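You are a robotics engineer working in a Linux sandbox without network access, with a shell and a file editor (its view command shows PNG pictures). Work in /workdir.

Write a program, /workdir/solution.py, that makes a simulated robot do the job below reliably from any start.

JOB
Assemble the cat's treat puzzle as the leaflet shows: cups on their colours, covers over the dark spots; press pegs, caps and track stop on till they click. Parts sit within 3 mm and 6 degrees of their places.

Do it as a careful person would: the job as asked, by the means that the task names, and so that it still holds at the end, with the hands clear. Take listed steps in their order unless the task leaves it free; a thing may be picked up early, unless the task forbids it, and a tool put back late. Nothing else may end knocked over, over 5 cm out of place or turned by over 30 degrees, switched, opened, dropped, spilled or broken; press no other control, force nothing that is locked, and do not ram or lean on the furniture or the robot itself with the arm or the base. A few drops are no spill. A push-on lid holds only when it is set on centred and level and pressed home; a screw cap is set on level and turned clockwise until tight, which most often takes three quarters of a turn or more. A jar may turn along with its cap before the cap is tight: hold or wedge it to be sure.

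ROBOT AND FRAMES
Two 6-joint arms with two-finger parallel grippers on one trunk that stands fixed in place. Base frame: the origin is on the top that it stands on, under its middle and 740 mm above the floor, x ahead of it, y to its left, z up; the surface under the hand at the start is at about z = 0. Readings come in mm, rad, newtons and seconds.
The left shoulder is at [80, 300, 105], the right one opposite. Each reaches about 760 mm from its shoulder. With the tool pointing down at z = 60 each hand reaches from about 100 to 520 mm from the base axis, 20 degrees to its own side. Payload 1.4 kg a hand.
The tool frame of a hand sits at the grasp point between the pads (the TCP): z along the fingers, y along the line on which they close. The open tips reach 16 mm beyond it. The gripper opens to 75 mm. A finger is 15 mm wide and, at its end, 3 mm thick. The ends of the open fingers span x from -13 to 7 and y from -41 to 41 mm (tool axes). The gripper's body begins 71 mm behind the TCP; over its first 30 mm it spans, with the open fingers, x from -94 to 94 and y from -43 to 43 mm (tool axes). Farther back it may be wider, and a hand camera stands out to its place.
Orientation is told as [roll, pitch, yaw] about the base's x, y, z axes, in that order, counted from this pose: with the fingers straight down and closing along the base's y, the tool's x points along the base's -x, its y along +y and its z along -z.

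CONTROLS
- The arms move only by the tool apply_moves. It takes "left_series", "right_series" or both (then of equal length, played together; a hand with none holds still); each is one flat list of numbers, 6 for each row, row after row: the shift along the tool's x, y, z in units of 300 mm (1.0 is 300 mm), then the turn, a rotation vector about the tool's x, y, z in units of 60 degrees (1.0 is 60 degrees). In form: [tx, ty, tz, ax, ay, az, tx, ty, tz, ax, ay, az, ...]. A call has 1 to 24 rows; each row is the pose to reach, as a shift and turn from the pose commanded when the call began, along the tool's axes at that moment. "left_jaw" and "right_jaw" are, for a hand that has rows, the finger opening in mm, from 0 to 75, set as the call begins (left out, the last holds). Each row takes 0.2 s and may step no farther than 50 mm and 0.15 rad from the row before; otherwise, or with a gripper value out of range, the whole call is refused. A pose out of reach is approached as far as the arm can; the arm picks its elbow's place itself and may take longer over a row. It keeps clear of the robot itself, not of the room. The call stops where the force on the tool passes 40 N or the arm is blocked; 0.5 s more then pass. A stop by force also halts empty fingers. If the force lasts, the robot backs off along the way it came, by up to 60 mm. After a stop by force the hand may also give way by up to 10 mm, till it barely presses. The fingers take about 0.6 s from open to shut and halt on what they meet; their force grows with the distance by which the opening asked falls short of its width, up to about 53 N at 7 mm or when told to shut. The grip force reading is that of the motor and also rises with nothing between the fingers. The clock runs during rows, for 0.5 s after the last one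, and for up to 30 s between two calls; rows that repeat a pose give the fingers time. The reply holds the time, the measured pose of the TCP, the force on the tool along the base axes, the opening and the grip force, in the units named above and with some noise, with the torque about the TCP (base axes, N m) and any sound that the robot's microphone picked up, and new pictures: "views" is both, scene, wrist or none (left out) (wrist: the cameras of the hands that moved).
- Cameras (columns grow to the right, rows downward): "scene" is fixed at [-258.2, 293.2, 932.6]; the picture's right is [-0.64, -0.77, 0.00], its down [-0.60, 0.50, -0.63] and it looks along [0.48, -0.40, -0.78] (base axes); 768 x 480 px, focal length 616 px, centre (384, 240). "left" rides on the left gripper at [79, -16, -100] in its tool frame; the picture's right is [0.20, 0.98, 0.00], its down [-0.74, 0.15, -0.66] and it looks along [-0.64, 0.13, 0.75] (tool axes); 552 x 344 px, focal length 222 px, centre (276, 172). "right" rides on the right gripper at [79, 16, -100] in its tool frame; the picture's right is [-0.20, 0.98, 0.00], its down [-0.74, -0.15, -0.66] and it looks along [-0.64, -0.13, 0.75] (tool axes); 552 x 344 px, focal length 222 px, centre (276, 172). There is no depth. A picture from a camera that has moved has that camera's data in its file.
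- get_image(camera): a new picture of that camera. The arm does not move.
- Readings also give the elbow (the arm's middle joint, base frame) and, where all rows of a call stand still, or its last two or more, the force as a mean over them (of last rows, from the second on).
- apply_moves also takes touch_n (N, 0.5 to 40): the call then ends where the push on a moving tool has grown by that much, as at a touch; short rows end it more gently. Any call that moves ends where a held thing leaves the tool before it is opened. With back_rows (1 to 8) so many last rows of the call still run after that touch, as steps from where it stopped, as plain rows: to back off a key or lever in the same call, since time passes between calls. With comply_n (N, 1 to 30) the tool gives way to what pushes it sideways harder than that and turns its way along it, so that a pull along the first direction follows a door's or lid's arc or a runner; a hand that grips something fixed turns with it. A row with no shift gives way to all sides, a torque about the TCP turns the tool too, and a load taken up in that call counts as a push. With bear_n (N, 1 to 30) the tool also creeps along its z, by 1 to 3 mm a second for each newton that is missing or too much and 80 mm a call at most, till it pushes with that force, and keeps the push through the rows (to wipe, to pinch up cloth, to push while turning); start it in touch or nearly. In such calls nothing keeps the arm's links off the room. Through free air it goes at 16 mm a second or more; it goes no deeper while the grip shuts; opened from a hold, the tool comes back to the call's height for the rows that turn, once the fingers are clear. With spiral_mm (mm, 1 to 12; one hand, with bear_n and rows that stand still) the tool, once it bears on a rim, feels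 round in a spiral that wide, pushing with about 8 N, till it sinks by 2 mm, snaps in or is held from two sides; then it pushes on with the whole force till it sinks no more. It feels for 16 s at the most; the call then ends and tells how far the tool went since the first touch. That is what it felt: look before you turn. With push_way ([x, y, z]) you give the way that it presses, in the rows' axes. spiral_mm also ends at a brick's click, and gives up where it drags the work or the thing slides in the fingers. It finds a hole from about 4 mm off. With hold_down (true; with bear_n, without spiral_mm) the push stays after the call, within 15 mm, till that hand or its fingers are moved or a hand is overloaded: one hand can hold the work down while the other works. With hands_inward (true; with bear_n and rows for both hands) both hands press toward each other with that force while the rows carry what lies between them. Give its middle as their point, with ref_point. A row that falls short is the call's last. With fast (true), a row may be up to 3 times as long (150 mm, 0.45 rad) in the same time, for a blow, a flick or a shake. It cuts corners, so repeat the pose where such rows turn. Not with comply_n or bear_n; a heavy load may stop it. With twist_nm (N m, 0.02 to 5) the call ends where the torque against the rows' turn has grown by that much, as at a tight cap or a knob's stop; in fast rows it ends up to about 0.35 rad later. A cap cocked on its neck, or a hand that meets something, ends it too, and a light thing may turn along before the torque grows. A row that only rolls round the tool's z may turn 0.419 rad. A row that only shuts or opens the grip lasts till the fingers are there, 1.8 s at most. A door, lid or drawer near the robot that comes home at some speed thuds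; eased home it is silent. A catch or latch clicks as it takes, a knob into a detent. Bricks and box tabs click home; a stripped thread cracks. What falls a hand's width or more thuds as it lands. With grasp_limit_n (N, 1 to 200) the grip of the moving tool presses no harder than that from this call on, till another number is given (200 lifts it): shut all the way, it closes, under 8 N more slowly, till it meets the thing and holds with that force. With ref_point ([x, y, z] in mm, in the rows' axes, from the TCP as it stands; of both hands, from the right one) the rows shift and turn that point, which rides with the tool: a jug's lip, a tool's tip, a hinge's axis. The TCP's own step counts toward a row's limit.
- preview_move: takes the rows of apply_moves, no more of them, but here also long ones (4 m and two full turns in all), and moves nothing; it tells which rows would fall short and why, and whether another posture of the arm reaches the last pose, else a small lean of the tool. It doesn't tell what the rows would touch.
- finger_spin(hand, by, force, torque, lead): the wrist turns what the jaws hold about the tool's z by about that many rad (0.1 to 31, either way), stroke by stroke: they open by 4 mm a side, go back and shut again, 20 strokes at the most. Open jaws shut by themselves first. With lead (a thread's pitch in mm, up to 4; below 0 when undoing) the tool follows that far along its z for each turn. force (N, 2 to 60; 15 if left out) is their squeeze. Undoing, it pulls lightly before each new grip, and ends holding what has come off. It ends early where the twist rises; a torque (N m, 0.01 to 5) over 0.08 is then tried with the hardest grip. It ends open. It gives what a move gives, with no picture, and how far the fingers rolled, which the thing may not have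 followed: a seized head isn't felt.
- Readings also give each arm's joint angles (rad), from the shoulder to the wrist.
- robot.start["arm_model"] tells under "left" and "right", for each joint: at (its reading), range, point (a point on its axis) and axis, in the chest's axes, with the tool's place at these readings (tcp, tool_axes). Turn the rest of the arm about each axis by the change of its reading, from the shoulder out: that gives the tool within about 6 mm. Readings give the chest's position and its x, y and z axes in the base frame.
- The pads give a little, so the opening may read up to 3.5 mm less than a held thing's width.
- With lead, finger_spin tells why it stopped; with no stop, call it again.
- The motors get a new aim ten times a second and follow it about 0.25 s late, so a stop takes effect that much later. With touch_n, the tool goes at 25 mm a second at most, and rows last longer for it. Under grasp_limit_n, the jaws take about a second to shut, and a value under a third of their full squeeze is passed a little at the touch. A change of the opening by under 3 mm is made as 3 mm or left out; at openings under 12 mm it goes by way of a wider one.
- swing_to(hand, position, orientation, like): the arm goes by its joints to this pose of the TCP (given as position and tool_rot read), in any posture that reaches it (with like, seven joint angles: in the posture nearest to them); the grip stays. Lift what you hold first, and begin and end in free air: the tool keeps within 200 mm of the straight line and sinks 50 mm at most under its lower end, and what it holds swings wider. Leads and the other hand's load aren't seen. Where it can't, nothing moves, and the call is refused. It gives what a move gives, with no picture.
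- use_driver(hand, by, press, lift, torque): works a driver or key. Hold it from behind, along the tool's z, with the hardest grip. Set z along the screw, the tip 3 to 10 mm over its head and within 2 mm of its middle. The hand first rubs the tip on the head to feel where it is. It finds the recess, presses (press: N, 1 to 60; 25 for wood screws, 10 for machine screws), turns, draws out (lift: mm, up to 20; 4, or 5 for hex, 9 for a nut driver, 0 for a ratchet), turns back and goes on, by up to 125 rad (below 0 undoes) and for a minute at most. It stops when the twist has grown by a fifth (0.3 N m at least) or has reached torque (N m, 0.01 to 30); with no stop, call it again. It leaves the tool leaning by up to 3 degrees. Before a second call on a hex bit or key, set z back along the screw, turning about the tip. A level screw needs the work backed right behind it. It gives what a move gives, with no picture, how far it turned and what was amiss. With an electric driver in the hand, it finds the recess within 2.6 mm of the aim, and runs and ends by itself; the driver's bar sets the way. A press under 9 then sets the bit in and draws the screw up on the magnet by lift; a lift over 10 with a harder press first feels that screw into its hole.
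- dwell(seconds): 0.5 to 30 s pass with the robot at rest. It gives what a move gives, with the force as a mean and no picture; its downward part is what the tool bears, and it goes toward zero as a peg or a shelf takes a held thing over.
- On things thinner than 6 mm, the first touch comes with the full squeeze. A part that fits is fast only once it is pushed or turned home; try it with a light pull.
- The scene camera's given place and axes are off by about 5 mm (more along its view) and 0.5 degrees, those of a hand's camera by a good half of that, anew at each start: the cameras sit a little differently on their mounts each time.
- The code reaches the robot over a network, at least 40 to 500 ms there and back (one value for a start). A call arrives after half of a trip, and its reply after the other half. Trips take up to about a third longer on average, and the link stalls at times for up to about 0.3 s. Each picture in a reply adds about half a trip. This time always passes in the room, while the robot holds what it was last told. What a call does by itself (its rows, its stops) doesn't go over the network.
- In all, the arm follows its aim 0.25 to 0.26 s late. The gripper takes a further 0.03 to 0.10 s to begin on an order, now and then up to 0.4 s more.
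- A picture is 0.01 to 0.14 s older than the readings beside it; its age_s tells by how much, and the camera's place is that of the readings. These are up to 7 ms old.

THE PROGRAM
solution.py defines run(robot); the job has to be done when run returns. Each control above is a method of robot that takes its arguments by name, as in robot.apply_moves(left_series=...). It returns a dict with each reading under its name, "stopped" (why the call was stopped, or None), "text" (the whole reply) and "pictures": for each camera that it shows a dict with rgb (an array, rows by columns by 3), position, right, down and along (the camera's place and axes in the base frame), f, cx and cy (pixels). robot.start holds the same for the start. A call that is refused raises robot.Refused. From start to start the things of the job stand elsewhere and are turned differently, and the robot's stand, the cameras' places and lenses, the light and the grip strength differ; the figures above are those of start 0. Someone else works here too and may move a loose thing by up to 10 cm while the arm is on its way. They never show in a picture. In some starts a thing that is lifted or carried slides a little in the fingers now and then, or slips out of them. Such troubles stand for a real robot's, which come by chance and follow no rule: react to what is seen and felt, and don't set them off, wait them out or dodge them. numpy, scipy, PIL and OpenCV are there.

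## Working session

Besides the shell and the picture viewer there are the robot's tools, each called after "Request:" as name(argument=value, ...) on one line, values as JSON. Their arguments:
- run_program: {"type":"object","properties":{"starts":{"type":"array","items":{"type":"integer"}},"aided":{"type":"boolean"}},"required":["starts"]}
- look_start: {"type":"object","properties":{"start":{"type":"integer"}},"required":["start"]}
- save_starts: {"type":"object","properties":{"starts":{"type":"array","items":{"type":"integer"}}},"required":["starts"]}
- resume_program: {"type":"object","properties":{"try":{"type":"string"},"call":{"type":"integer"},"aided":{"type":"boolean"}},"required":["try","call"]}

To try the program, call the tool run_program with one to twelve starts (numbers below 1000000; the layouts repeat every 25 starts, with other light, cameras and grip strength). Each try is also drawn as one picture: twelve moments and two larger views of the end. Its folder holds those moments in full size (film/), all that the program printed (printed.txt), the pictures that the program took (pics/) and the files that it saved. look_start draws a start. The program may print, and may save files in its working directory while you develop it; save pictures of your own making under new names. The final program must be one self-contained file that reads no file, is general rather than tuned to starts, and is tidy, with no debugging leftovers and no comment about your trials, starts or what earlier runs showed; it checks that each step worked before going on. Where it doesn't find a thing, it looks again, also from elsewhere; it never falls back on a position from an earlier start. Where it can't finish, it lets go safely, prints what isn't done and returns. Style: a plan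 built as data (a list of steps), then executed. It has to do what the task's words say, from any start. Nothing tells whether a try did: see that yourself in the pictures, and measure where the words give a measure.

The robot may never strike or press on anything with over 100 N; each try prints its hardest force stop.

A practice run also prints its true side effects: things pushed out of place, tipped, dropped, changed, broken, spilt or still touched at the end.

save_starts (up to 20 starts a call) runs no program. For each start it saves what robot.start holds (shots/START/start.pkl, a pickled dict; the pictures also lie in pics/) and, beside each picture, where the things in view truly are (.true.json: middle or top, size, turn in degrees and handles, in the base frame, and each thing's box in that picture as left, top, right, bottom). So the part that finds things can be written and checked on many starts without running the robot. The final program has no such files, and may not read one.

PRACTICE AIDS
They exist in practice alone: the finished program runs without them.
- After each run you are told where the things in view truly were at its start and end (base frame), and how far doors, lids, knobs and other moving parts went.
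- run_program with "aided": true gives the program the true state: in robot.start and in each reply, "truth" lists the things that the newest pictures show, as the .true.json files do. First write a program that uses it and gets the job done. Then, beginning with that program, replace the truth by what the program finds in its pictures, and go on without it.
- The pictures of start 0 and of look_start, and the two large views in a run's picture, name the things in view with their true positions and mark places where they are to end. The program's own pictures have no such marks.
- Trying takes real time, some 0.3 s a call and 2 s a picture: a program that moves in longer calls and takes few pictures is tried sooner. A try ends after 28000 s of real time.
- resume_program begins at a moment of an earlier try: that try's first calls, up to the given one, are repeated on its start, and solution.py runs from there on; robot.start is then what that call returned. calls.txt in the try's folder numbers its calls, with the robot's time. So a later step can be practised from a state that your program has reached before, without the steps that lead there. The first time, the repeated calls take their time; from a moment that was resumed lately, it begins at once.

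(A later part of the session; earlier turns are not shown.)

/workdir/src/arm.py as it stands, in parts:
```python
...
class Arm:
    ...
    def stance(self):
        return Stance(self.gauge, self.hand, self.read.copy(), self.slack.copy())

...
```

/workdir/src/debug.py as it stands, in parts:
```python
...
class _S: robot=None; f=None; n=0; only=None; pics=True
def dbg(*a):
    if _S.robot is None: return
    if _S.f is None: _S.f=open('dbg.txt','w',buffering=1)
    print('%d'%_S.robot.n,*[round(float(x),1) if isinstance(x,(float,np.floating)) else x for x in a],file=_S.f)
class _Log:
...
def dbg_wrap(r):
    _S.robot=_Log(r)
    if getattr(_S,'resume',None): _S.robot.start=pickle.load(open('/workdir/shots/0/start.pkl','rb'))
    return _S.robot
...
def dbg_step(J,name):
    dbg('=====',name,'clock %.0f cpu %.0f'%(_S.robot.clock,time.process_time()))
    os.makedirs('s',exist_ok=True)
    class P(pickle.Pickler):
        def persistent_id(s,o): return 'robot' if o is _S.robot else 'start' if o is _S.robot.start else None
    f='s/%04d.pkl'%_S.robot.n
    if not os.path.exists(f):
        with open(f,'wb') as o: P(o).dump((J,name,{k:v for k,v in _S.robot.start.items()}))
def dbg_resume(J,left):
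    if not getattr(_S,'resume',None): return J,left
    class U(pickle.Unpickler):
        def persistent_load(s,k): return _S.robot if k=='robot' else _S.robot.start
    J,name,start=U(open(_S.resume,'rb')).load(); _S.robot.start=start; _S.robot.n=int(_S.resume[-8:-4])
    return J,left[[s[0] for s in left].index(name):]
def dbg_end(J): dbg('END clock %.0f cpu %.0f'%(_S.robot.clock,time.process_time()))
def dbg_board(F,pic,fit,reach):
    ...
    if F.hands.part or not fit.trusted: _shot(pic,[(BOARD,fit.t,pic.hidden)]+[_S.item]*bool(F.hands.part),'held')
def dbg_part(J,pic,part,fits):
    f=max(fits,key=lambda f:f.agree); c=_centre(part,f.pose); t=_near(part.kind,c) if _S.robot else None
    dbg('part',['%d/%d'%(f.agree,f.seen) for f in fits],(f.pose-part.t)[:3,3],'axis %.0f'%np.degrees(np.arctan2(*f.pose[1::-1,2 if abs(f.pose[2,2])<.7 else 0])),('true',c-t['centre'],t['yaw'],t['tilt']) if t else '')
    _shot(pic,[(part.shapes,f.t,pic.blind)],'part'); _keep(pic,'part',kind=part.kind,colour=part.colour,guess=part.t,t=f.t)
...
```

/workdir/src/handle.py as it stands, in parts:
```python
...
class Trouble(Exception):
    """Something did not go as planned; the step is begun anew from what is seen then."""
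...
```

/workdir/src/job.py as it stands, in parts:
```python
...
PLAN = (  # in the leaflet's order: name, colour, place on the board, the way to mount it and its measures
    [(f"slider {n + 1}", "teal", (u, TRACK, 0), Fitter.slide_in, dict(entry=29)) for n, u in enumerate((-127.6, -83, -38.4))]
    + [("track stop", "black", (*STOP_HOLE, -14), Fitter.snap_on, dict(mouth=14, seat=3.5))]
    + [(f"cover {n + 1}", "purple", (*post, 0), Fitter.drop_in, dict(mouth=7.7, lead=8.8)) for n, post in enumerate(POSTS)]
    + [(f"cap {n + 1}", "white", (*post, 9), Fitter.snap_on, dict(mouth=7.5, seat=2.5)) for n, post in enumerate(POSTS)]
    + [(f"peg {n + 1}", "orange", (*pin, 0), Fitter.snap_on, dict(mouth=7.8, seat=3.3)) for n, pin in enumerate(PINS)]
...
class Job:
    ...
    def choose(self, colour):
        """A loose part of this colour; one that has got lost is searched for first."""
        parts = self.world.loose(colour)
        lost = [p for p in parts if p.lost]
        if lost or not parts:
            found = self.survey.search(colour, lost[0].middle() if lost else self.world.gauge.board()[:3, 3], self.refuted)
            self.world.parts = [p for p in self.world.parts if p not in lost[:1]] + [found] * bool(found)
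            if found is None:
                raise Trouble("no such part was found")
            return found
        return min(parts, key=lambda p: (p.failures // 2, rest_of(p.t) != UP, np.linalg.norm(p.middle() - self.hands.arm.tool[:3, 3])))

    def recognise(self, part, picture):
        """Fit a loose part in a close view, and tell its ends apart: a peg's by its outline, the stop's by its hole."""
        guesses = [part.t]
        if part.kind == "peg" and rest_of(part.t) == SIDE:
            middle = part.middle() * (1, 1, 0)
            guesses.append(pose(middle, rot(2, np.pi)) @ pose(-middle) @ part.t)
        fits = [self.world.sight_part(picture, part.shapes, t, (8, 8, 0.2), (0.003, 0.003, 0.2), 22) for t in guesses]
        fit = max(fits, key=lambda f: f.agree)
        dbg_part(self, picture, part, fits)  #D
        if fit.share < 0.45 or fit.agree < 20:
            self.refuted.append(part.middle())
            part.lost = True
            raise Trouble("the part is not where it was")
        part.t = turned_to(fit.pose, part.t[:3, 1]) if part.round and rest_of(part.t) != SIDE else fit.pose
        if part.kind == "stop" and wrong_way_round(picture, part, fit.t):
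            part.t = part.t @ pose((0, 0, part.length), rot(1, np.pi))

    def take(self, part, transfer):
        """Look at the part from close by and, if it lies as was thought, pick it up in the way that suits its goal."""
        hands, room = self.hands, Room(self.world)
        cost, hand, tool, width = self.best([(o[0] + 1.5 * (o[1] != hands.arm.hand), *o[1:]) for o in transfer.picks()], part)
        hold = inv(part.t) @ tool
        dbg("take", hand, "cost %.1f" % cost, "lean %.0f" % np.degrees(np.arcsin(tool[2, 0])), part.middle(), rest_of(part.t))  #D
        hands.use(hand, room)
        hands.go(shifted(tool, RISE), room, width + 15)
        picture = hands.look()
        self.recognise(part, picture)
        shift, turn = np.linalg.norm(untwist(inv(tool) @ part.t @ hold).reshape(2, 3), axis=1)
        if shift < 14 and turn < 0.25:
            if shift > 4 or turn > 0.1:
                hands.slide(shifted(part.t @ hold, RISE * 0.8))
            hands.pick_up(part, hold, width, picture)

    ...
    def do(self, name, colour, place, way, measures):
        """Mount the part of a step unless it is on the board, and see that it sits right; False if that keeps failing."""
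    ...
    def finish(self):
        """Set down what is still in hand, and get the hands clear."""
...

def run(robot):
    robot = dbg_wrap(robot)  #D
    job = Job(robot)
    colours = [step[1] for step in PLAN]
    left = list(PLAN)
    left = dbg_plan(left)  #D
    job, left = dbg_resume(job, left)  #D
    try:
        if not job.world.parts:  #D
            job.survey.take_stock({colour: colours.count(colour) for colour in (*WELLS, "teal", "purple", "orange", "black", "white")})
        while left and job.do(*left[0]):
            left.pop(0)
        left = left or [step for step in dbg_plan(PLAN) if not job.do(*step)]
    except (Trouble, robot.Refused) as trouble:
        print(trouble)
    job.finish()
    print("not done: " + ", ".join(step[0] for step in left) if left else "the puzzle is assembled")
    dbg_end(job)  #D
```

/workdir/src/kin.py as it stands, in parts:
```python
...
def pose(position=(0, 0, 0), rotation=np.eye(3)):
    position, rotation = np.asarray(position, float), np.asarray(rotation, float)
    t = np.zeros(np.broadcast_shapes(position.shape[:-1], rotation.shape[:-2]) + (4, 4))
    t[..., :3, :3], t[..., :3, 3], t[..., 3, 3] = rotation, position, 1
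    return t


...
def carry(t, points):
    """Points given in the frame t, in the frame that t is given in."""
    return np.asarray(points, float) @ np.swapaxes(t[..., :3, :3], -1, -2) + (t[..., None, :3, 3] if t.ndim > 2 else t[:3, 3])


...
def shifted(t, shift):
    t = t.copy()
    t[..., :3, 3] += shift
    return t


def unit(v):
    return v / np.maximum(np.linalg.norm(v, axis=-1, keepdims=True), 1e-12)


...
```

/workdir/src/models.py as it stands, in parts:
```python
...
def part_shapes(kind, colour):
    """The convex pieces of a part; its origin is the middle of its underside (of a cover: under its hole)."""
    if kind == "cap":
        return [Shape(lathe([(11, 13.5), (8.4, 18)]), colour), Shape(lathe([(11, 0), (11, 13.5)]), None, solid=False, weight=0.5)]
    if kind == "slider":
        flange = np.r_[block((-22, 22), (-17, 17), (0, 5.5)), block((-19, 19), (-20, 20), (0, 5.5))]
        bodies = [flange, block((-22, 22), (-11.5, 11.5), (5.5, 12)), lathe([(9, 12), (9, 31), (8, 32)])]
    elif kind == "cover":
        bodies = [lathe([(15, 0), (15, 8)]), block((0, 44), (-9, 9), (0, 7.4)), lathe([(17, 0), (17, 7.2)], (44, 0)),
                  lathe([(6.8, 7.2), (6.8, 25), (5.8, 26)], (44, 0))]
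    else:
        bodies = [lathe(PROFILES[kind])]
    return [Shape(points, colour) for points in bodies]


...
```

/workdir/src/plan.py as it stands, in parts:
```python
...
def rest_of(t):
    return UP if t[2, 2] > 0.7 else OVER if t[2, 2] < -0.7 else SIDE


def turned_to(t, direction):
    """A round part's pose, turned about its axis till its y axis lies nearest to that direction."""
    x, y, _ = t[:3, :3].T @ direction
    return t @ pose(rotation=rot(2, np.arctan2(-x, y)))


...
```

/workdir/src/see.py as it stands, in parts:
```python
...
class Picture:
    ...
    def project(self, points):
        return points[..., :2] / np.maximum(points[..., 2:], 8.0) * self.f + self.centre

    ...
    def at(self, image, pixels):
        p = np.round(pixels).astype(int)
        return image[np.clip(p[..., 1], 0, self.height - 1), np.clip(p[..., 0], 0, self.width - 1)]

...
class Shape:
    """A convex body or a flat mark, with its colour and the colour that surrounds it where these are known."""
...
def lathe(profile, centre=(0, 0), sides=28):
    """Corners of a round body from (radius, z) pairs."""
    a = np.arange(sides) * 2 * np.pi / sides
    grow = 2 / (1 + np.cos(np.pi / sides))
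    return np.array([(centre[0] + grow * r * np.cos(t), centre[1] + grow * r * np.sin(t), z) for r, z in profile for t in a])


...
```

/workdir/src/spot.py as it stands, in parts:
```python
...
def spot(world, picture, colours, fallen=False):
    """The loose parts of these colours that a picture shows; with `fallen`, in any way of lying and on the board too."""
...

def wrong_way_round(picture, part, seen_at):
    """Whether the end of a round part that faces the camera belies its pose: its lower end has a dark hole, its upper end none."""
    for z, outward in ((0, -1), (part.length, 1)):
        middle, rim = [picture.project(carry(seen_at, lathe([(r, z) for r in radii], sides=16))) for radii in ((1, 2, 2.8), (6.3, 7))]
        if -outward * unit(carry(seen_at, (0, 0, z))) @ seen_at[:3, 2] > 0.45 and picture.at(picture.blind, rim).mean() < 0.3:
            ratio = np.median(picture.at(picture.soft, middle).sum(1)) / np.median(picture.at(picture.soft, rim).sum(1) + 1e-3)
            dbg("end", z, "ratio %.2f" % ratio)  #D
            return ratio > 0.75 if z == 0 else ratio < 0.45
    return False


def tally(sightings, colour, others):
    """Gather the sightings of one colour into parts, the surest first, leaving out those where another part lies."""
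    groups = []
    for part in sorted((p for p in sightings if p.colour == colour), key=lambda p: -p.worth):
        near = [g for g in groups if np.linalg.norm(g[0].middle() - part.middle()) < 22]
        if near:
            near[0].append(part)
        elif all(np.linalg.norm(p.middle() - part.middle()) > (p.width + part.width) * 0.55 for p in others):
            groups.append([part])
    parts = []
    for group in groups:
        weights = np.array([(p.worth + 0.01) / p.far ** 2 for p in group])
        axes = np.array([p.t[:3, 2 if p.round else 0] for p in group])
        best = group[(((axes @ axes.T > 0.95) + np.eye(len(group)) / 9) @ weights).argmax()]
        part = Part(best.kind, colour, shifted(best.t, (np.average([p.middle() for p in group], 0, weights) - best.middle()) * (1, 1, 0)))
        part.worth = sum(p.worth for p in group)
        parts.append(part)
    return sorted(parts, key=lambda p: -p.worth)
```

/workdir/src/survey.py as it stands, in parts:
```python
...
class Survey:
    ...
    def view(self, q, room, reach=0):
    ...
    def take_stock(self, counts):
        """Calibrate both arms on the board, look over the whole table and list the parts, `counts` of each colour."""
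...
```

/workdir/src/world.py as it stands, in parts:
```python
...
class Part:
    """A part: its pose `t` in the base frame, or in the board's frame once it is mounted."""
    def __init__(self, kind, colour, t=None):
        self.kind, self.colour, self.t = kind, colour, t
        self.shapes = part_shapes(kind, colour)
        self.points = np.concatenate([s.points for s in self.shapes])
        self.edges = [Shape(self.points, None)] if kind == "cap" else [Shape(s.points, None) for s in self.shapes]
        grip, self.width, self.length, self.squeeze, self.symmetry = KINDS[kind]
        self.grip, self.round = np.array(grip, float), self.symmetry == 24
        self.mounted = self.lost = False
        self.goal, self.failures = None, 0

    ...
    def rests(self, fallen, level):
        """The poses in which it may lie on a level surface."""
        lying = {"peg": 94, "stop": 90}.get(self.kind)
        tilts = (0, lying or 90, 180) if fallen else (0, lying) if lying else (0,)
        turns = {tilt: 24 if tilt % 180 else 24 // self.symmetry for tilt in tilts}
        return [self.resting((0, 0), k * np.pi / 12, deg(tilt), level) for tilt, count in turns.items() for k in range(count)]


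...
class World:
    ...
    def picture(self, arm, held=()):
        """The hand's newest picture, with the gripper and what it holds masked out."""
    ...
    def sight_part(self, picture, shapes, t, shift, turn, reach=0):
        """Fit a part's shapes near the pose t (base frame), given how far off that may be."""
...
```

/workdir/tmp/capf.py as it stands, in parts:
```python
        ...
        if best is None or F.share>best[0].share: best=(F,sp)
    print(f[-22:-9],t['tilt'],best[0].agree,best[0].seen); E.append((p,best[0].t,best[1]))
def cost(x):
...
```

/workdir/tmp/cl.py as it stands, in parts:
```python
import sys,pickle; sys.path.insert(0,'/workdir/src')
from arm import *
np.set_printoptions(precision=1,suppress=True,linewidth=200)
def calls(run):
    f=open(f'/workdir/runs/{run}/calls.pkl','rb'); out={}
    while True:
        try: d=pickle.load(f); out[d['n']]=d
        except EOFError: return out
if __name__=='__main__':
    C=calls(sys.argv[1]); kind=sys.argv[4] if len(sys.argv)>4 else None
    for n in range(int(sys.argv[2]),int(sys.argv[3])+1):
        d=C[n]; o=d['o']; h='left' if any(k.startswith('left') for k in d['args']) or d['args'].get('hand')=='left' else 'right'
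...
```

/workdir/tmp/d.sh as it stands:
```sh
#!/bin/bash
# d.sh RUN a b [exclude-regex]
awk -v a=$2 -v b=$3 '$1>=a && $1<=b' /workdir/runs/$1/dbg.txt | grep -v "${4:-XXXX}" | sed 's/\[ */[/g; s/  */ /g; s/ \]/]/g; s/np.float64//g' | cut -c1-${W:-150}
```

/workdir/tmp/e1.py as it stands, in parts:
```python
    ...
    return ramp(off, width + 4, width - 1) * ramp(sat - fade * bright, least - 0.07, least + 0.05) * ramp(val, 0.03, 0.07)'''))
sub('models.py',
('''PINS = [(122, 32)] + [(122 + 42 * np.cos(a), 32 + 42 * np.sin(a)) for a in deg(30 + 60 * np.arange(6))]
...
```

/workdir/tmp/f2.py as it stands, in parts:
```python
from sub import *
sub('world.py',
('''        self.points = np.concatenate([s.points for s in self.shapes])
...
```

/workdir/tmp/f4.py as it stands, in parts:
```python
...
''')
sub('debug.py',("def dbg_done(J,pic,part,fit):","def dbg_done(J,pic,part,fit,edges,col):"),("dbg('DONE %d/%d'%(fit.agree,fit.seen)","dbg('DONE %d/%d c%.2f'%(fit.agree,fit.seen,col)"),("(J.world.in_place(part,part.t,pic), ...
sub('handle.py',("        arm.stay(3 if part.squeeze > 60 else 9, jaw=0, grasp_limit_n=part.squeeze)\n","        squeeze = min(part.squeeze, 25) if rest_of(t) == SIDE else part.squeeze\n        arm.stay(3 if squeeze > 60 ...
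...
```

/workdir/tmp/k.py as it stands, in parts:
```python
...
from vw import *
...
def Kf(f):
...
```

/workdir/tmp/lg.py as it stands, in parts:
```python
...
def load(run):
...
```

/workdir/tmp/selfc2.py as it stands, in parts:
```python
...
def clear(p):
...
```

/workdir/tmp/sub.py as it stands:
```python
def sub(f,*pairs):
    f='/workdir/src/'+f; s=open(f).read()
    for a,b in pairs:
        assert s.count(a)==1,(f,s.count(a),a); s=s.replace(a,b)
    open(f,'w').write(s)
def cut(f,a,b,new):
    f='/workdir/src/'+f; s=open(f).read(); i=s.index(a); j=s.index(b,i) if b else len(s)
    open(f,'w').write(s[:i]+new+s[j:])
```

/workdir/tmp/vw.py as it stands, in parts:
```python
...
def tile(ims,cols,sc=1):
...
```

```bash
cd /workdir/tmp; sed -i 's/; E.append((p,best\[0\].t,best\[1\]))/\n    if best[0].agree>20: E.append((p,best[0].t,best[1]))/; s/    print(f\[-22:-9\],t\[.tilt.\],best\[0\].agree,best\[0\].seen)//' capf.py; python capf.py; ./d.sh 020_start1 157 166
```

```text
old 0.149846427612946
[11.05, 11.13, 14.22, 5.96, 17.85] 0.10723779177048846
157 board 599/691 [324.1 -2.1 270.3]
157 DONE 55/84 [-2. 1.2 -0.] true [0. -1. 0.] t0 y0
158 board 570/691 [324.2 -2.5 270.2]
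158 DONE 98/107 [-0.3 -0.4 -0.1] true [0. -1. 0.] t0 y0
158 ===== cap 1 clock 390 cpu 55
158 take left cost 0.3 lean 0 [398.1 434.6 11.3] 0
159 part ['0/52'] [-0.1 0. -0.] axis -1 ('true', array([-61.9, 23.6, 0.]), -130.0, 0)
159 TROUBLE the part is not where it was
161 search white [(array([516., 781., 11.]), (0.18)), (array([582., 154., 11.]), (0.0)), (array([654., 161., 11.]), (0.0))]
162 search white [(array([471., 404., 11.]), (1.0)), (array([516., 781., 11.]), (0.18)), (array([582., 154., 11.]), (0.0))]
162 take left cost 0.3 lean 0 [470.7 404.4 11.3] 0
164 part ['50/52'] [0.4 0.4 0.1] axis -1 ('true', array([-0.9, -2.2, 0.1]), -130.0, 0)
166 table at 0.2
```

```bash
cd /workdir/tmp; cat > f5.py <<'E'
from sub import *
sub('models.py',("[Shape(lathe([(11, 13.5), (8.4, 18)]), colour), Shape(lathe([(11, 0), (11, 13.5)]), None, solid=False, weight=0.5)]",
 "[Shape(lathe([(11, 14), (6, 17.9)]), colour), Shape(lathe([(11, 0), (11, 14)]), None, solid=False, weight=0.5)]"))
cut('spot.py','def wrong_way_round','def tally','''def wrong_way_round(picture, part, seen_at):
    """Whether the end of a round part that faces the camera belies its pose: one end has a dark hole, the other none."""
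    hollow, rings = (part.length, ((3, 6, 9), (20.2, 20.8))) if part.kind == "cup" else (0, ((1, 2, 2.8), (6.3, 7)))
    for z, outward in ((0, -1), (part.length, 1)):
        middle, rim = [picture.project(carry(seen_at, lathe([(r, z) for r in radii], sides=16))) for radii in rings]
        if -outward * unit(carry(seen_at, (0, 0, z))) @ seen_at[:3, 2] > 0.45 and picture.at(picture.blind, rim).mean() < 0.3:
            ratio = np.median(picture.at(picture.soft, middle).sum(1)) / np.median(picture.at(picture.soft, rim).sum(1) + 1e-3)
            dbg("end", z, "ratio %.2f" % ratio)  #D
            return ratio > 0.85 if z == hollow else ratio < (0.45 if part.kind == "stop" else 0.7)
    return False


''')
cut('job.py','    def recognise(self','    def take(self','''    def recognise(self, part, picture):
        """Fit a loose part in a close view. Of a round one, see how it lies and tell its ends apart."""
        def fit_at(t, shapes, reach):
            return self.world.sight_part(picture, shapes, t, (8, 8, 0.2), (0.003, 0.003, 0.2), reach)

        guesses = [part.t]
        if part.kind == "peg" and rest_of(part.t) == SIDE:
            middle = part.middle() * (1, 1, 0)
            guesses.append(pose(middle, rot(2, np.pi)) @ pose(-middle) @ part.t)
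        fits = [fit_at(t, part.shapes, 22) for t in guesses]
        fit = max(fits, key=lambda f: f.agree)
        if part.round and fit.agree > 8 and (fit.share < 0.75 or part.failures or part.fallen):
            middle = part.points.mean(0)
            others = [fit_at(shifted(t, (carry(fit.pose, middle) - carry(t, middle)) * (1, 1, 0)), part.edges, 12)
                      for t in part.rests(True, carry(part.t, part.points)[:, 2].min())]
            other = max(others, key=lambda f: f.share * (f.agree > 20))
            if other.share > max(0.7, fit_at(fit.pose, part.edges, 0).share + 0.1):
                fit = other
                fits.append(fit)  #D
        dbg_part(self, picture, part, fits, fit)  #D
        if fit.share < 0.45 or fit.agree < 20:
            self.refuted.append(part.middle())
            part.lost = True
            raise Trouble("the part is not where it was")
        part.t = turned_to(fit.pose, part.t[:3, 1]) if part.round and rest_of(fit.pose) != SIDE else fit.pose
        if (part.kind == "stop" or (part.fallen and part.kind in ("cap", "cup"))) and wrong_way_round(picture, part, fit.t):
            part.t = part.t @ pose((0, 0, part.length), rot(1, np.pi))

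''')
sub('world.py',("self.mounted = self.lost = False","self.mounted = self.lost = self.fallen = False"))
sub('job.py',('''                raise Trouble("no such part was found")
''','''                raise Trouble("no such part was found")
            found.fallen = True
'''))
sub('debug.py',("def dbg_part(J,pic,part,fits):\n    f=max(fits,key=lambda f:f.agree); ","def dbg_part(J,pic,part,fits,f):\n    "))
E
python f5.py
cat > rc.py <<'E'
from k import *
import job,debug,spot
from job import *
out=[]
job.dbg_part=lambda J,pic,part,fits,f: out.append(['%d/%d'%(f.agree,f.seen) for f in fits])
spot.dbg=lambda *a: out.append(a)
class St:
    def camera(s,x=None): return s.c if x is None or x.ndim==1 else np.tile(s.c,(len(x),1,1))
W=World(type('R',(),dict(start=pickle.load(open('/workdir/shots/0/start.pkl','rb'))))())
for f in sorted(glob.glob('/workdir/runs/0[12][09]*/k/*part.pkl')):
    p,d=Kf(f)
    if d['kind'] not in sys.argv[1:]: continue
    p.stance=St(); p.stance.c=d['camera']; J=Job.__new__(Job); J.world=W; J.refuted=[]; P=Part(d['kind'],d['colour'],d['guess']); P.fallen=True; out.clear()
    T=[t for t in d['truth'] if d['kind'] in t['name']]; t=min(T,key=lambda t:np.linalg.norm(np.array(t['centre'])-d['guess'][:3,3])) if T else None
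    try: J.recognise(P,p)
    except Trouble as e: print(f[-22:-9],e); continue
    print(f[-22:-9],'guess',rest_of(d['guess']),'->',rest_of(P.t),'true tilt',t and t['tilt'],t and carry(P.t,(0,0,P.length/2))-t['centre'],out)
E
time python rc.py cap cup
```

```text
start1/k/0312 guess 0 -> 0 true tilt 0 [-1.1 -1.7  0.1] [['49/51']]
start1/k/0648 guess 0 -> 0 true tilt 0 [-2.  -0.6 -0. ] [['86/88']]
start1/k/0654 guess 0 -> 0 true tilt 0 [-0.2 -1.4 -0.1] [['81/87']]
start1/k/0666 guess 1 -> 0 true tilt 0 [-0.8 -0.2  0.1] [['36/90', '80/80']]
start7/k/0210 guess 0 -> 0 true tilt 0 [1.2 2.5 0.1] [['47/53']]
start7/k/0614 guess 0 -> 0 true tilt 0 [ 7.5  3.3 -0.2] [['85/103']]
start1/k/0159 the part is not where it was
start1/k/0164 guess 0 -> 0 true tilt 0 [-0.9 -2.   0. ] [['49/52']]
start1/k/0272 guess 0 -> 0 true tilt 0 [-2.7  0.   0. ] [['84/89']]
start2/k/0328 guess 0 -> 0 true tilt 0 [3.  1.1 0. ] [['49/53']]
start2/k/0784 guess 0 -> 0 true tilt 0 [ 0.8  1.7 -0. ] [['89/90']]
start3/k/0129 guess 0 -> 0 true tilt 0 [-0.7  1.9  0. ] [['45/52']]
start3/k/0143 guess 1 -> 0 true tilt 0 [-1.7  1.4  0. ] [['32/53', '41/41']]
start3/k/0158 guess 1 -> 0 true tilt 0 [-1.5  0.9  0. ] [['22/47', '35/35']]
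start3/k/0169 guess 0 -> 1 true tilt 96 [-0.6  0.6  0. ] [['35/52', '39/41']]
start3/k/0238 guess 0 -> 1 true tilt 96 [-0.1  0.8  0. ] [['33/54', '42/42']]
start3/k/0259 guess 1 -> 1 true tilt 96 [ 2.3 -2.8  0. ] [['30/57', '45/49']]
start3/k/0269 guess 0 -> 0 true tilt 0 [-1.5  2.1  0. ] [['48/52']]
start3/k/0922 guess 0 -> 0 true tilt 0 [-1.6  0.9 -0.4] [['105/123']]
start3/k/0934 guess 0 -> 0 true tilt 0 [-0.9 -0.3 -0. ] [['88/88']]
start7/k/0143 guess 0 -> 0 true tilt 0 [-2.   2.1  0.1] [['52/54']]
start7/k/0802 guess 0 -> 0 true tilt 0 [ 9.5  3.7 -0.2] [['105/112']]
start7/k/0817 guess 0 -> 0 true tilt 0 [ 0.1  0.6 -0. ] [['85/86']]
real	0m15.957s
user	0m16.106s
sys	0m0.393s
```

```bash
cd /workdir/tmp; sed -i "s/^spot.dbg=/sys.modules['spot'].dbg=/" rc.py; python rc.py cap cup | grep -o "start.* true tilt [0-9]*\|'end.*" | paste -sd' ' | sed 's/ start/\nstart/g' | cut -c1-100
cat > /workdir/build.py <<'E'
"build.py [out]: concatenate src into one file"
import re,sys,ast
names='kin see models arm find world spot room plan handle survey fitting job'.split()
body=[]
for n in names:
    for l in open(f'/workdir/src/{n}.py').read().split('\n'):
        if l.endswith('#D') or re.match(r'(from \w[\w.]* import|import )',l): continue
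        body.append(l)
    body.append('')
head=open('/workdir/src/head.txt').read()
text=head+'\n'.join(body)
text=re.sub(r'\n+# -{20,}','\n\n\n# '+'-'*64,text); text=re.sub(r'\n{4,}','\n\n\n',text).rstrip()+'\n'
tree=ast.parse(text); assert 'dbg' not in text
defs=[n.name for n in ast.walk(tree) if isinstance(n,(ast.FunctionDef,ast.ClassDef))]+[t.id for n in tree.body if isinstance(n,ast.Assign) for t in n.targets if isinstance(t,ast.Name)]
print('unused:',[d for d in defs if len(re.findall(r'\b%s\b'%d,text))<2],'lines',text.count('\n'),'longest',max(map(len,text.split('\n'))))
open(sys.argv[1] if len(sys.argv)>1 else '/workdir/solution.py','w').write(text)
E
cat > /workdir/src/head.txt <<'E'
"""Assembles the cat's treat puzzle.

The hands' cameras calibrate the arms on the board and find the loose parts. The steps of PLAN are then done in the
leaflet's order: a part is fetched (stood up or handed over by way of the table where need be), guided to its place by
sight, felt into it, and checked by its click or in a picture. A step that goes wrong is begun anew from what is seen."""
from contextlib import suppress

import cv2
import numpy as np
from scipy.spatial.transform import Rotation
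E
cat > f6.py <<'E'
from sub import *
cut('job.py','def run(robot)',None,'''def run(robot):
    robot = dbg_wrap(robot)  #D
    job, left = Job(robot), list(PLAN)
    job, left = dbg_resume(job, PLAN)  #D
    colours = [step[1] for step in PLAN]
    try:
        job.survey.take_stock({colour: colours.count(colour) for colour in (*WELLS, "teal", "purple", "orange", "black", "white")})
        while left and job.do(*left[0]):
            left.pop(0)
        left = left or [step for step in PLAN if not job.do(*step)]
    except (Trouble, robot.Refused) as trouble:
        print(trouble)
    job.finish()
    print("not done: " + ", ".join(step[0] for step in left) if left else "the puzzle is assembled")
    dbg_end(job)  #D
''')
cut('debug.py','def dbg_resume','def dbg_end','''def dbg_resume(J,P):
    if _S.only is not None: P[:]=[s for k,s in enumerate(P) if k in _S.only]+[]
    left=list(P)
    if not getattr(_S,'resume',None): return J,left
    class U(pickle.Unpickler):
        def persistent_load(s,k): return _S.robot if k=='robot' else _S.robot.start
    J,name,start=U(open(_S.resume,'rb')).load(); _S.robot.start=start; _S.robot.n=int(_S.resume[-8:-4]); J.survey.take_stock=lambda c:None
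    return J,left[[s[0] for s in left].index(name):]
''')
sub('debug.py',("    if not os.path.exists(f):\n","    if not os.path.exists(f):\n        J.survey.__dict__.pop('take_stock',None)\n"))
E
python f6.py; cd ..; python build.py tmp/built.py
cat > /workdir/dev_stub.py <<'E'
import sys; sys.path.insert(0,'/workdir/src')
import debug, job
run=job.run
E
cp dev_stub.py solution.py
```

```text
start1/k/0312 guess 0 -> 0 true tilt 0 'end', 18, 'ratio 1.05')]
start1/k/0648 guess 0 -> 0 true tilt 0 'end', 44, 'ratio 0.15')]
start1/k/0654 guess 0 -> 0 true tilt 0 'end', 44, 'ratio 0.16')]
start1/k/0666 guess 1 -> 0 true tilt 0 'end', 44, 'ratio 0.23')]
start7/k/0210 guess 0 -> 0 true tilt 0 'end', 18, 'ratio 1.05')]
start7/k/0614 guess 0 -> 0 true tilt 0 'end', 44, 'ratio 0.18')]
start1/k/0164 guess 0 -> 0 true tilt 0 'end', 18, 'ratio 0.97')]
start1/k/0272 guess 0 -> 0 true tilt 0 'end', 44, 'ratio 0.13')]
start2/k/0328 guess 0 -> 0 true tilt 0 'end', 18, 'ratio 1.00')]
start2/k/0784 guess 0 -> 0 true tilt 0 'end', 44, 'ratio 0.23')]
start3/k/0129 guess 0 -> 0 true tilt 0 'end', 18, 'ratio 1.02')]
start3/k/0143 guess 1 -> 0 true tilt 0 'end', 18, 'ratio 1.02')]
start3/k/0158 guess 1 -> 0 true tilt 0 'end', 18, 'ratio 1.05')]
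start3/k/0169 guess 0 -> 1 true tilt 96
start3/k/0238 guess 0 -> 1 true tilt 96
start3/k/0259 guess 1 -> 1 true tilt 96 'end', 18, 'ratio 1.32')]
start3/k/0269 guess 0 -> 0 true tilt 0 'end', 18, 'ratio 0.98')]
start3/k/0922 guess 0 -> 0 true tilt 0
start3/k/0934 guess 0 -> 0 true tilt 0 'end', 44, 'ratio 0.06')]
start7/k/0143 guess 0 -> 0 true tilt 0 'end', 18, 'ratio 1.07')]
start7/k/0802 guess 0 -> 0 true tilt 0
start7/k/0817 guess 0 -> 0 true tilt 0 'end', 44, 'ratio 0.23')]
unused: ['run'] lines 2071 longest 161
```

Request:
run_program(starts=[8,9,12,13], aided=true)

```text
start 8: the program crashed; ended at 486 s after 220 calls; force stops 0; side effects: puzzle cap is still touched; picture: runs/021_start8/film.png
truly, at the start (base frame, mm): puzzle board middle [304.0, 277.0, 23.0], turned -91.0 degrees; red treat cup middle [115.0, 425.0, 22.0], turned -62.0 degrees; yellow treat cup middle [326.0, 713.0, 22.0], turned 78.0 degrees; green treat cup middle [472.0, 496.0, 22.0], turned 162.0 degrees; blue treat cup middle [631.0, 605.0, 22.0], turned 52.0 degrees; teal slider middle [285.0, -24.0, 16.0], turned 138.0 degrees; teal slider middle [86.0, 8.0, 16.0], turned 20.0 degrees; teal slider middle [532.0, -31.0, 16.0], turned 3.0 degrees; swivel cover middle [153.0, 729.0, 13.0], turned 143.0 degrees; swivel cover middle [407.0, 594.0, 13.0], turned -93.0 degrees; track stop middle [262.0, 48.0, 10.0], turned 82.0 degrees; pivot cap middle [252.0, 617.0, 9.0], turned 23.0 degrees; pivot cap middle [540.0, 516.0, 9.0], turned 63.0 degrees; orange peg middle [474.0, 178.0, 8.0], turned 178.0 degrees; orange peg middle [122.0, 145.0, 8.0], turned -8.0 degrees; orange peg middle [356.0, -113.0, 8.0], turned 35.0 degrees
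truly, at the end (base frame, mm): puzzle board middle [304.0, 277.0, 23.0], turned -91.0 degrees; red treat cup middle [115.0, 425.0, 22.0], turned -62.0 degrees; yellow treat cup middle [326.0, 713.0, 22.0], turned 78.0 degrees; green treat cup middle [472.0, 496.0, 22.0], turned 162.0 degrees; blue treat cup middle [631.0, 605.0, 22.0], turned 52.0 degrees; teal slider middle [242.0, 405.0, 46.0], turned -91.0 degrees; teal slider middle [240.0, 361.0, 46.0], turned -90.0 degrees; teal slider middle [241.0, 315.0, 46.0], turned -90.0 degrees; swivel cover middle [305.0, 304.0, 43.0], turned -91.0 degrees; swivel cover middle [306.0, 404.0, 43.0], turned -90.0 degrees; track stop middle [240.0, 267.0, 37.0], turned 72.0 degrees; pivot cap middle [306.0, 427.0, 54.0], turned -51.0 degrees; pivot cap middle [540.0, 516.0, 9.0], turned 63.0 degrees; orange peg middle [122.0, 145.0, 8.0], turned -8.0 degrees; orange peg middle [356.0, -113.0, 8.0], turned 35.0 degrees; orange peg middle [208.0, -16.0, 8.0], turned -85.0 degrees
slider 3: the fingers did not close on the part
slider 3: the fingers did not close on the part
cover 2: the part is not where it was
cap 1: there is no way to move the part
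cap 1: there is no way to move the part
Traceback (most recent call last):
  File "/workdir/src/job.py", line 183, in run
    while left and job.do(*left[0]):
                   ~~~~~~^^^^^^^^^^
  File "/workdir/src/job.py", line 151, in do
    part = self.chosen or self.mount(colour, place, way, measures)
                          ~~~~~~~~~~^^^^^^^^^^^^^^^^^^^^^^^^^^^^^^
  File "/workdir/src/job.py", line 106, in mount
    way(self.fitter, part.goal, room, **measures)
    ~~~^^^^^^^^^^^^^^^^^^^^^^^^^^^^^^^^^^^^^^^^^^
  File "/workdir/src/fitting.py", line 141, in snap_on
    for _ in self.ways_in(goal, mouth, seat):
             ~~~~~~~~~~~~^^^^^^^^^^^^^^^^^^^
  File "/workdir/src/fitting.py", line 93, in ways_in
    if self.sink(goal, mouth, seat):
       ~~~~~~~~~^^^^^^^^^^^^^^^^^^^
  File "/workdir/src/fitting.py", line 70, in sink
    arm.stir(point, 4.5, 12 * firm)
    ~~~~~~~~^^^^^^^^^^^^^^^^^^^^^^^
  File "/workdir/src/arm.py", line 341, in stir
    radii = np.r_[np.linspace(1.5, reach, 15), [2.0] * 6 * (push > 0)][:, None]
                                               ~~~~~~~~~~^~~~~~~~~~~~
TypeError: can't multiply sequence by non-int of type 'numpy.bool'

start 9: the program crashed; ended at 677 s after 280 calls; force stops 0; side effects: puzzle peg is still touched; picture: runs/021_start9/film.png
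truly, at the start (base frame, mm): puzzle board middle [285.0, -73.0, 23.0], turned -90.0 degrees; red treat cup middle [111.0, 43.0, 22.0], turned -115.0 degrees; yellow treat cup middle [166.0, 335.0, 22.0], turned 130.0 degrees; green treat cup middle [145.0, 171.0, 22.0], turned 122.0 degrees; blue treat cup middle [420.0, 281.0, 22.0], turned 150.0 degrees; teal slider middle [430.0, -30.0, 16.0], turned -168.0 degrees; teal slider middle [492.0, -534.0, 16.0], turned -111.0 degrees; teal slider middle [330.0, -506.0, 16.0], turned 20.0 degrees; swivel cover middle [316.0, 344.0, 13.0], turned -80.0 degrees; swivel cover middle [310.0, 188.0, 13.0], turned -26.0 degrees; track stop middle [275.0, -400.0, 10.0], turned -96.0 degrees; pivot cap middle [384.0, 397.0, 9.0], turned -75.0 degrees; pivot cap middle [460.0, 202.0, 9.0], turned 52.0 degrees; orange peg middle [190.0, -467.0, 8.0], turned 167.0 degrees; orange peg middle [326.0, -332.0, 8.0], turned -12.0 degrees; orange peg middle [336.0, -639.0, 8.0], turned 123.0 degrees
truly, at the end (base frame, mm): puzzle board middle [285.0, -73.0, 23.0], turned -90.0 degrees; red treat cup middle [111.0, 43.0, 22.0], turned -115.0 degrees; yellow treat cup middle [166.0, 335.0, 22.0], turned 130.0 degrees; green treat cup middle [145.0, 171.0, 22.0], turned 122.0 degrees; blue treat cup middle [420.0, 281.0, 22.0], turned 150.0 degrees; teal slider middle [221.0, 9.0, 46.0], turned 89.0 degrees; teal slider middle [221.0, -34.0, 46.0], turned -91.0 degrees; teal slider middle [222.0, 54.0, 46.0], turned -90.0 degrees; swivel cover middle [285.0, -46.0, 43.0], turned -90.0 degrees; swivel cover middle [285.0, 54.0, 43.0], turned -91.0 degrees; pivot cap middle [285.0, -23.0, 48.0], turned -44.0 degrees; pivot cap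 middle [286.0, 77.0, 48.0], turned -37.0 degrees; orange peg middle [190.0, -467.0, 8.0], turned 167.0 degrees; orange peg middle [317.0, -195.0, 56.0], turned 81.0 degrees; orange peg middle [424.0, -357.0, 8.0], turned -131.0 degrees; orange peg middle [578.0, -417.0, 8.0], turned 41.0 degrees
Traceback (most recent call last):
  File "/workdir/src/job.py", line 183, in run
    while left and job.do(*left[0]):
                   ~~~~~~^^^^^^^^^^
  File "/workdir/src/job.py", line 151, in do
    part = self.chosen or self.mount(colour, place, way, measures)
                          ~~~~~~~~~~^^^^^^^^^^^^^^^^^^^^^^^^^^^^^^
  File "/workdir/src/job.py", line 106, in mount
    way(self.fitter, part.goal, room, **measures)
    ~~~^^^^^^^^^^^^^^^^^^^^^^^^^^^^^^^^^^^^^^^^^^
  File "/workdir/src/fitting.py", line 141, in snap_on
    for _ in self.ways_in(goal, mouth, seat):
             ~~~~~~~~~~~~^^^^^^^^^^^^^^^^^^^
  File "/workdir/src/fitting.py", line 93, in ways_in
    if self.sink(goal, mouth, seat):
       ~~~~~~~~~^^^^^^^^^^^^^^^^^^^
  File "/workdir/src/fitting.py", line 70, in sink
    arm.stir(point, 4.5, 12 * firm)
    ~~~~~~~~^^^^^^^^^^^^^^^^^^^^^^^
  File "/workdir/src/arm.py", line 341, in stir
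    radii = np.r_[np.linspace(1.5, reach, 15), [2.0] * 6 * (push > 0)][:, None]
                                               ~~~~~~~~~~^~~~~~~~~~~~
TypeError: can't multiply sequence by non-int of type 'numpy.bool'

start 12: the program crashed; ended at 725 s after 318 calls; force stops 0; side effects: puzzle peg is still touched; picture: runs/021_start12/film.png
truly, at the start (base frame, mm): puzzle board middle [337.0, -207.0, 23.0], turned 88.0 degrees; red treat cup middle [388.0, 201.0, 22.0], turned -36.0 degrees; yellow treat cup middle [416.0, 57.0, 22.0], turned 118.0 degrees; green treat cup middle [511.0, 233.0, 22.0], turned -177.0 degrees; blue treat cup middle [165.0, -181.0, 22.0], turned 62.0 degrees; teal slider middle [271.0, -542.0, 16.0], turned -33.0 degrees; teal slider middle [85.0, -435.0, 16.0], turned -49.0 degrees; teal slider middle [164.0, -535.0, 16.0], turned 114.0 degrees; swivel cover middle [325.0, 274.0, 13.0], turned 169.0 degrees; swivel cover middle [57.0, -118.0, 13.0], turned -65.0 degrees; track stop middle [506.0, -444.0, 10.0], turned 0.0 degrees; pivot cap middle [130.0, 168.0, 9.0], turned 112.0 degrees; pivot cap middle [503.0, -60.0, 9.0], turned -170.0 degrees; orange peg middle [159.0, -340.0, 8.0], turned 98.0 degrees; orange peg middle [267.0, -462.0, 8.0], turned 69.0 degrees; orange peg middle [523.0, -384.0, 8.0], turned -82.0 degrees
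truly, at the end (base frame, mm): puzzle board middle [337.0, -207.0, 23.0], turned 88.0 degrees; red treat cup middle [388.0, 201.0, 22.0], turned -36.0 degrees; yellow treat cup middle [416.0, 57.0, 22.0], turned 118.0 degrees; green treat cup middle [511.0, 233.0, 22.0], turned -177.0 degrees; blue treat cup middle [165.0, -181.0, 22.0], turned 62.0 degrees; teal slider middle [395.0, -338.0, 46.0], turned 88.0 degrees; teal slider middle [400.0, -249.0, 46.0], turned 88.0 degrees; teal slider middle [397.0, -293.0, 46.0], turned -92.0 degrees; swivel cover middle [336.0, -233.0, 43.0], turned 88.0 degrees; swivel cover middle [331.0, -334.0, 43.0], turned 87.0 degrees; track stop middle [401.0, -199.0, 37.0], turned -135.0 degrees; pivot cap middle [335.0, -257.0, 48.0], turned -160.0 degrees; pivot cap middle [331.0, -357.0, 48.0], turned 9.0 degrees; orange peg middle [159.0, -340.0, 8.0], turned 98.0 degrees; orange peg middle [267.0, -462.0, 8.0], turned 69.0 degrees; orange peg middle [523.0, -384.0, 8.0], turned -82.0 degrees
slider 1: the part is still off its place
slider 3: the part is still off its place
track stop: the part is not where it was
Traceback (most recent call last):
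  File "/workdir/src/job.py", line 183, in run
    while left and job.do(*left[0]):
                   ~~~~~~^^^^^^^^^^
  File "/workdir/src/job.py", line 151, in do
    part = self.chosen or self.mount(colour, place, way, measures)
                          ~~~~~~~~~~^^^^^^^^^^^^^^^^^^^^^^^^^^^^^^
  File "/workdir/src/job.py", line 106, in mount
    way(self.fitter, part.goal, room, **measures)
    ~~~^^^^^^^^^^^^^^^^^^^^^^^^^^^^^^^^^^^^^^^^^^
  File "/workdir/src/fitting.py", line 141, in snap_on
    for _ in self.ways_in(goal, mouth, seat):
             ~~~~~~~~~~~~^^^^^^^^^^^^^^^^^^^
  File "/workdir/src/fitting.py", line 93, in ways_in
    if self.sink(goal, mouth, seat):
       ~~~~~~~~~^^^^^^^^^^^^^^^^^^^
  File "/workdir/src/fitting.py", line 70, in sink
    arm.stir(point, 4.5, 12 * firm)
    ~~~~~~~~^^^^^^^^^^^^^^^^^^^^^^^
  File "/workdir/src/arm.py", line 341, in stir
    radii = np.r_[np.linspace(1.5, reach, 15), [2.0] * 6 * (push > 0)][:, None]
                                               ~~~~~~~~~~^~~~~~~~~~~~
TypeError: can't multiply sequence by non-int of type 'numpy.bool'

start 13: the program crashed; ended at 471 s after 206 calls; force stops 0; side effects: puzzle cap is still touched; picture: runs/021_start13/film.png
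truly, at the start (base frame, mm): puzzle board middle [286.0, -167.0, 23.0], turned -89.0 degrees; red treat cup middle [371.0, 55.0, 22.0], turned 93.0 degrees; yellow treat cup middle [361.0, 156.0, 22.0], turned -63.0 degrees; green treat cup middle [110.0, 50.0, 22.0], turned -139.0 degrees; blue treat cup middle [144.0, 232.0, 22.0], turned 74.0 degrees; teal slider middle [455.0, -595.0, 16.0], turned -164.0 degrees; teal slider middle [325.0, -466.0, 16.0], turned 170.0 degrees; teal slider middle [194.0, -504.0, 16.0], turned -99.0 degrees; swivel cover middle [517.0, 298.0, 13.0], turned 56.0 degrees; swivel cover middle [465.0, 202.0, 13.0], turned 41.0 degrees; track stop middle [427.0, -243.0, 10.0], turned -117.0 degrees; pivot cap middle [145.0, -57.0, 9.0], turned 108.0 degrees; pivot cap middle [275.0, 162.0, 9.0], turned 7.0 degrees; orange peg middle [152.0, -586.0, 8.0], turned -158.0 degrees; orange peg middle [464.0, -444.0, 8.0], turned 3.0 degrees; orange peg middle [461.0, -387.0, 8.0], turned -172.0 degrees
truly, at the end (base frame, mm): puzzle board middle [286.0, -167.0, 23.0], turned -89.0 degrees; red treat cup middle [371.0, 55.0, 22.0], turned 93.0 degrees; yellow treat cup middle [361.0, 156.0, 22.0], turned -63.0 degrees; green treat cup middle [110.0, 50.0, 22.0], turned -139.0 degrees; blue treat cup middle [144.0, 232.0, 22.0], turned 74.0 degrees; teal slider middle [222.0, -130.0, 46.0], turned 91.0 degrees; teal slider middle [221.0, -41.0, 46.0], turned 91.0 degrees; teal slider middle [221.0, -85.0, 46.0], turned 91.0 degrees; swivel cover middle [286.0, -141.0, 43.0], turned -89.0 degrees; swivel cover middle [285.0, -41.0, 43.0], turned -89.0 degrees; track stop middle [222.0, -179.0, 37.0], turned 101.0 degrees; pivot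 cap middle [284.0, -17.0, 55.0], turned -86.0 degrees; pivot cap middle [275.0, 162.0, 9.0], turned 7.0 degrees; orange peg middle [137.0, -219.0, 8.0], turned -155.0 degrees; orange peg middle [152.0, -586.0, 8.0], turned -158.0 degrees; orange peg middle [464.0, -444.0, 8.0], turned 3.0 degrees
cover 2: the part is not where it was
Traceback (most recent call last):
  File "/workdir/src/job.py", line 183, in run
    while left and job.do(*left[0]):
                   ~~~~~~^^^^^^^^^^
  File "/workdir/src/job.py", line 151, in do
    part = self.chosen or self.mount(colour, place, way, measures)
                          ~~~~~~~~~~^^^^^^^^^^^^^^^^^^^^^^^^^^^^^^
  File "/workdir/src/job.py", line 106, in mount
    way(self.fitter, part.goal, room, **measures)
    ~~~^^^^^^^^^^^^^^^^^^^^^^^^^^^^^^^^^^^^^^^^^^
  File "/workdir/src/fitting.py", line 141, in snap_on
    for _ in self.ways_in(goal, mouth, seat):
             ~~~~~~~~~~~~^^^^^^^^^^^^^^^^^^^
  File "/workdir/src/fitting.py", line 93, in ways_in
    if self.sink(goal, mouth, seat):
       ~~~~~~~~~^^^^^^^^^^^^^^^^^^^
  File "/workdir/src/fitting.py", line 70, in sink
    arm.stir(point, 4.5, 12 * firm)
    ~~~~~~~~^^^^^^^^^^^^^^^^^^^^^^^
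  File "/workdir/src/arm.py", line 341, in stir
    radii = np.r_[np.linspace(1.5, reach, 15), [2.0] * 6 * (push > 0)][:, None]
                                               ~~~~~~~~~~^~~~~~~~~~~~
TypeError: can't multiply sequence by non-int of type 'numpy.bool'
```

```bash
cd /workdir/tmp; sed -i 's/\[2.0\] \* 6 \* (push > 0)/[2.0] * (6 if push else 0)/' ../src/arm.py; grep -h "=====\|END" ../runs/021_start8/dbg.txt | cut -c1-40 | paste -sd' '; W=140 ./d.sh 021_start8 82 125 'held\|board'; grep -A4 "= cap 1" ../runs/021_start8/dbg.txt | cut -c1-150; grep stock ../runs/021_start8/dbg.txt
```

```text
37 ===== slider 1 clock 124 cpu 33 58 ===== slider 2 clock 190 cpu 39 76 ===== slider 3 clock 226 cpu 44 121 ===== track stop clock 307 cpu 52 169 ===== cover 1 clock 392 cpu 57 184 ===== cover 2 clock 418 cpu 60 204 ===== cap 1 clock 459 cpu 65
82 TROUBLE the fingers did not close on the part
84 take right cost 16.1 lean -30 [534.8 -31.8 19.4] 0
85 part ['96/100'] [3.2 0. 0.3] axis 2 ('true', array([3.1, -0.8, -0.7]), 2.0, 0)
87 grasp [1.1 -0.8 0.5] opening 21.6 51.1
88 TROUBLE the fingers did not close on the part
90 take right cost 16.1 lean -30 [538.1 -31.8 19.8] 0
91 part ['103/113'] [-1.1 2.1 -1.] axis 2 ('true', array([2. , 1.2, -1.7]), 2.0, 0)
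95 grasp [-0.7 -0. -1.3] opening 16.9 50.6
99 down at -0.1
101 take left cost 1.6 lean 0 [339.4 16.2 20.5] 0
104 part ['84/86'] [-4.8 -2.9 -0.4] axis 44 ('true', array([-0.4, 1.2, -0.4]), 45.0, 0)
107 grasp [-0.3 -0.5 0.5] opening 16.9 51.2
111 slider down -0.6
112 shoved 60.5 0.0 [61.2 -0.5 0.5] true [61.5 0.4 1.] t0 y0
113 shoved 47.5 0.0 [49.9 -0.7 -0.] true [50.5 0.2 1.] t0 y1
114 shoved 37.9 0.0 [39.9 -0.7 0.3] true [40.5 0. 1.] t0 y1
115 shoved 27.9 0.0 [29.7 0.3 0.2] true [30.5 0.9 1.] t0 y1
116 shoved 4.7 0.0 [7.1 -0.2 0.2] true [7.5 0.5 1.] t0 y1
117 shoved 0.0 0.0 [1.1 -0.5 -0.3] true [1.5 -0.7 0.] t0 y1
118 shoved 0.0 0.0 [1. -0.5 -0.6] true [1.5 -0.7 0.] t0 y1
119 shoved 0.0 0.0 [0.8 0.2 0.1] true [1.5 0.3 1.] t0 y1
121 DONE 111/141 c0.95 [0.3 0.5 -0.] true [1.5 0.3 0.] t0 y1
121 ===== track stop clock 307 cpu 52
121 take left cost 32.5 lean 0 [264.1 49.2 10.1] 1
122 part ['56/63'] [-3.6 -2.5 -0.] axis 82 ('true', array([-1.5, -1.3, 0.]), 82.0, 90)
125 table at 0.4
204 ===== cap 1 clock 459 cpu 65
204 TROUBLE there is no way to move the part
206 TROUBLE there is no way to move the part
208 take left cost 0.3 lean 0 [254.4 619.   11.5] 0
209 part ['49/54'] [-0.4 -0.4  0. ] axis -1 ('true', array([2. , 1.6, 0. ]), 23.0, 0)
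37 stock red(118,425)3.0 yel(329,714)0.0 gre(474,496)7.8 blu(635,603)3.0 tea(286,-23)4.6 tea(535,-32)4.0 tea(87,10)2.1 pur(408,587)6.8 pur(153,733)2.9 ora(128,146)5.9 ora(470,179)5.3 ora(238,-122)5.0 ora(209,-19)4.0 ora(360,-112)4.0 ora(137,-60)3.9 ora(471,104)3.9 bla(264,49)4.2 whi(254,619)4.7 whi(543,515)3.0 23 views clock 124 cpu 33
```

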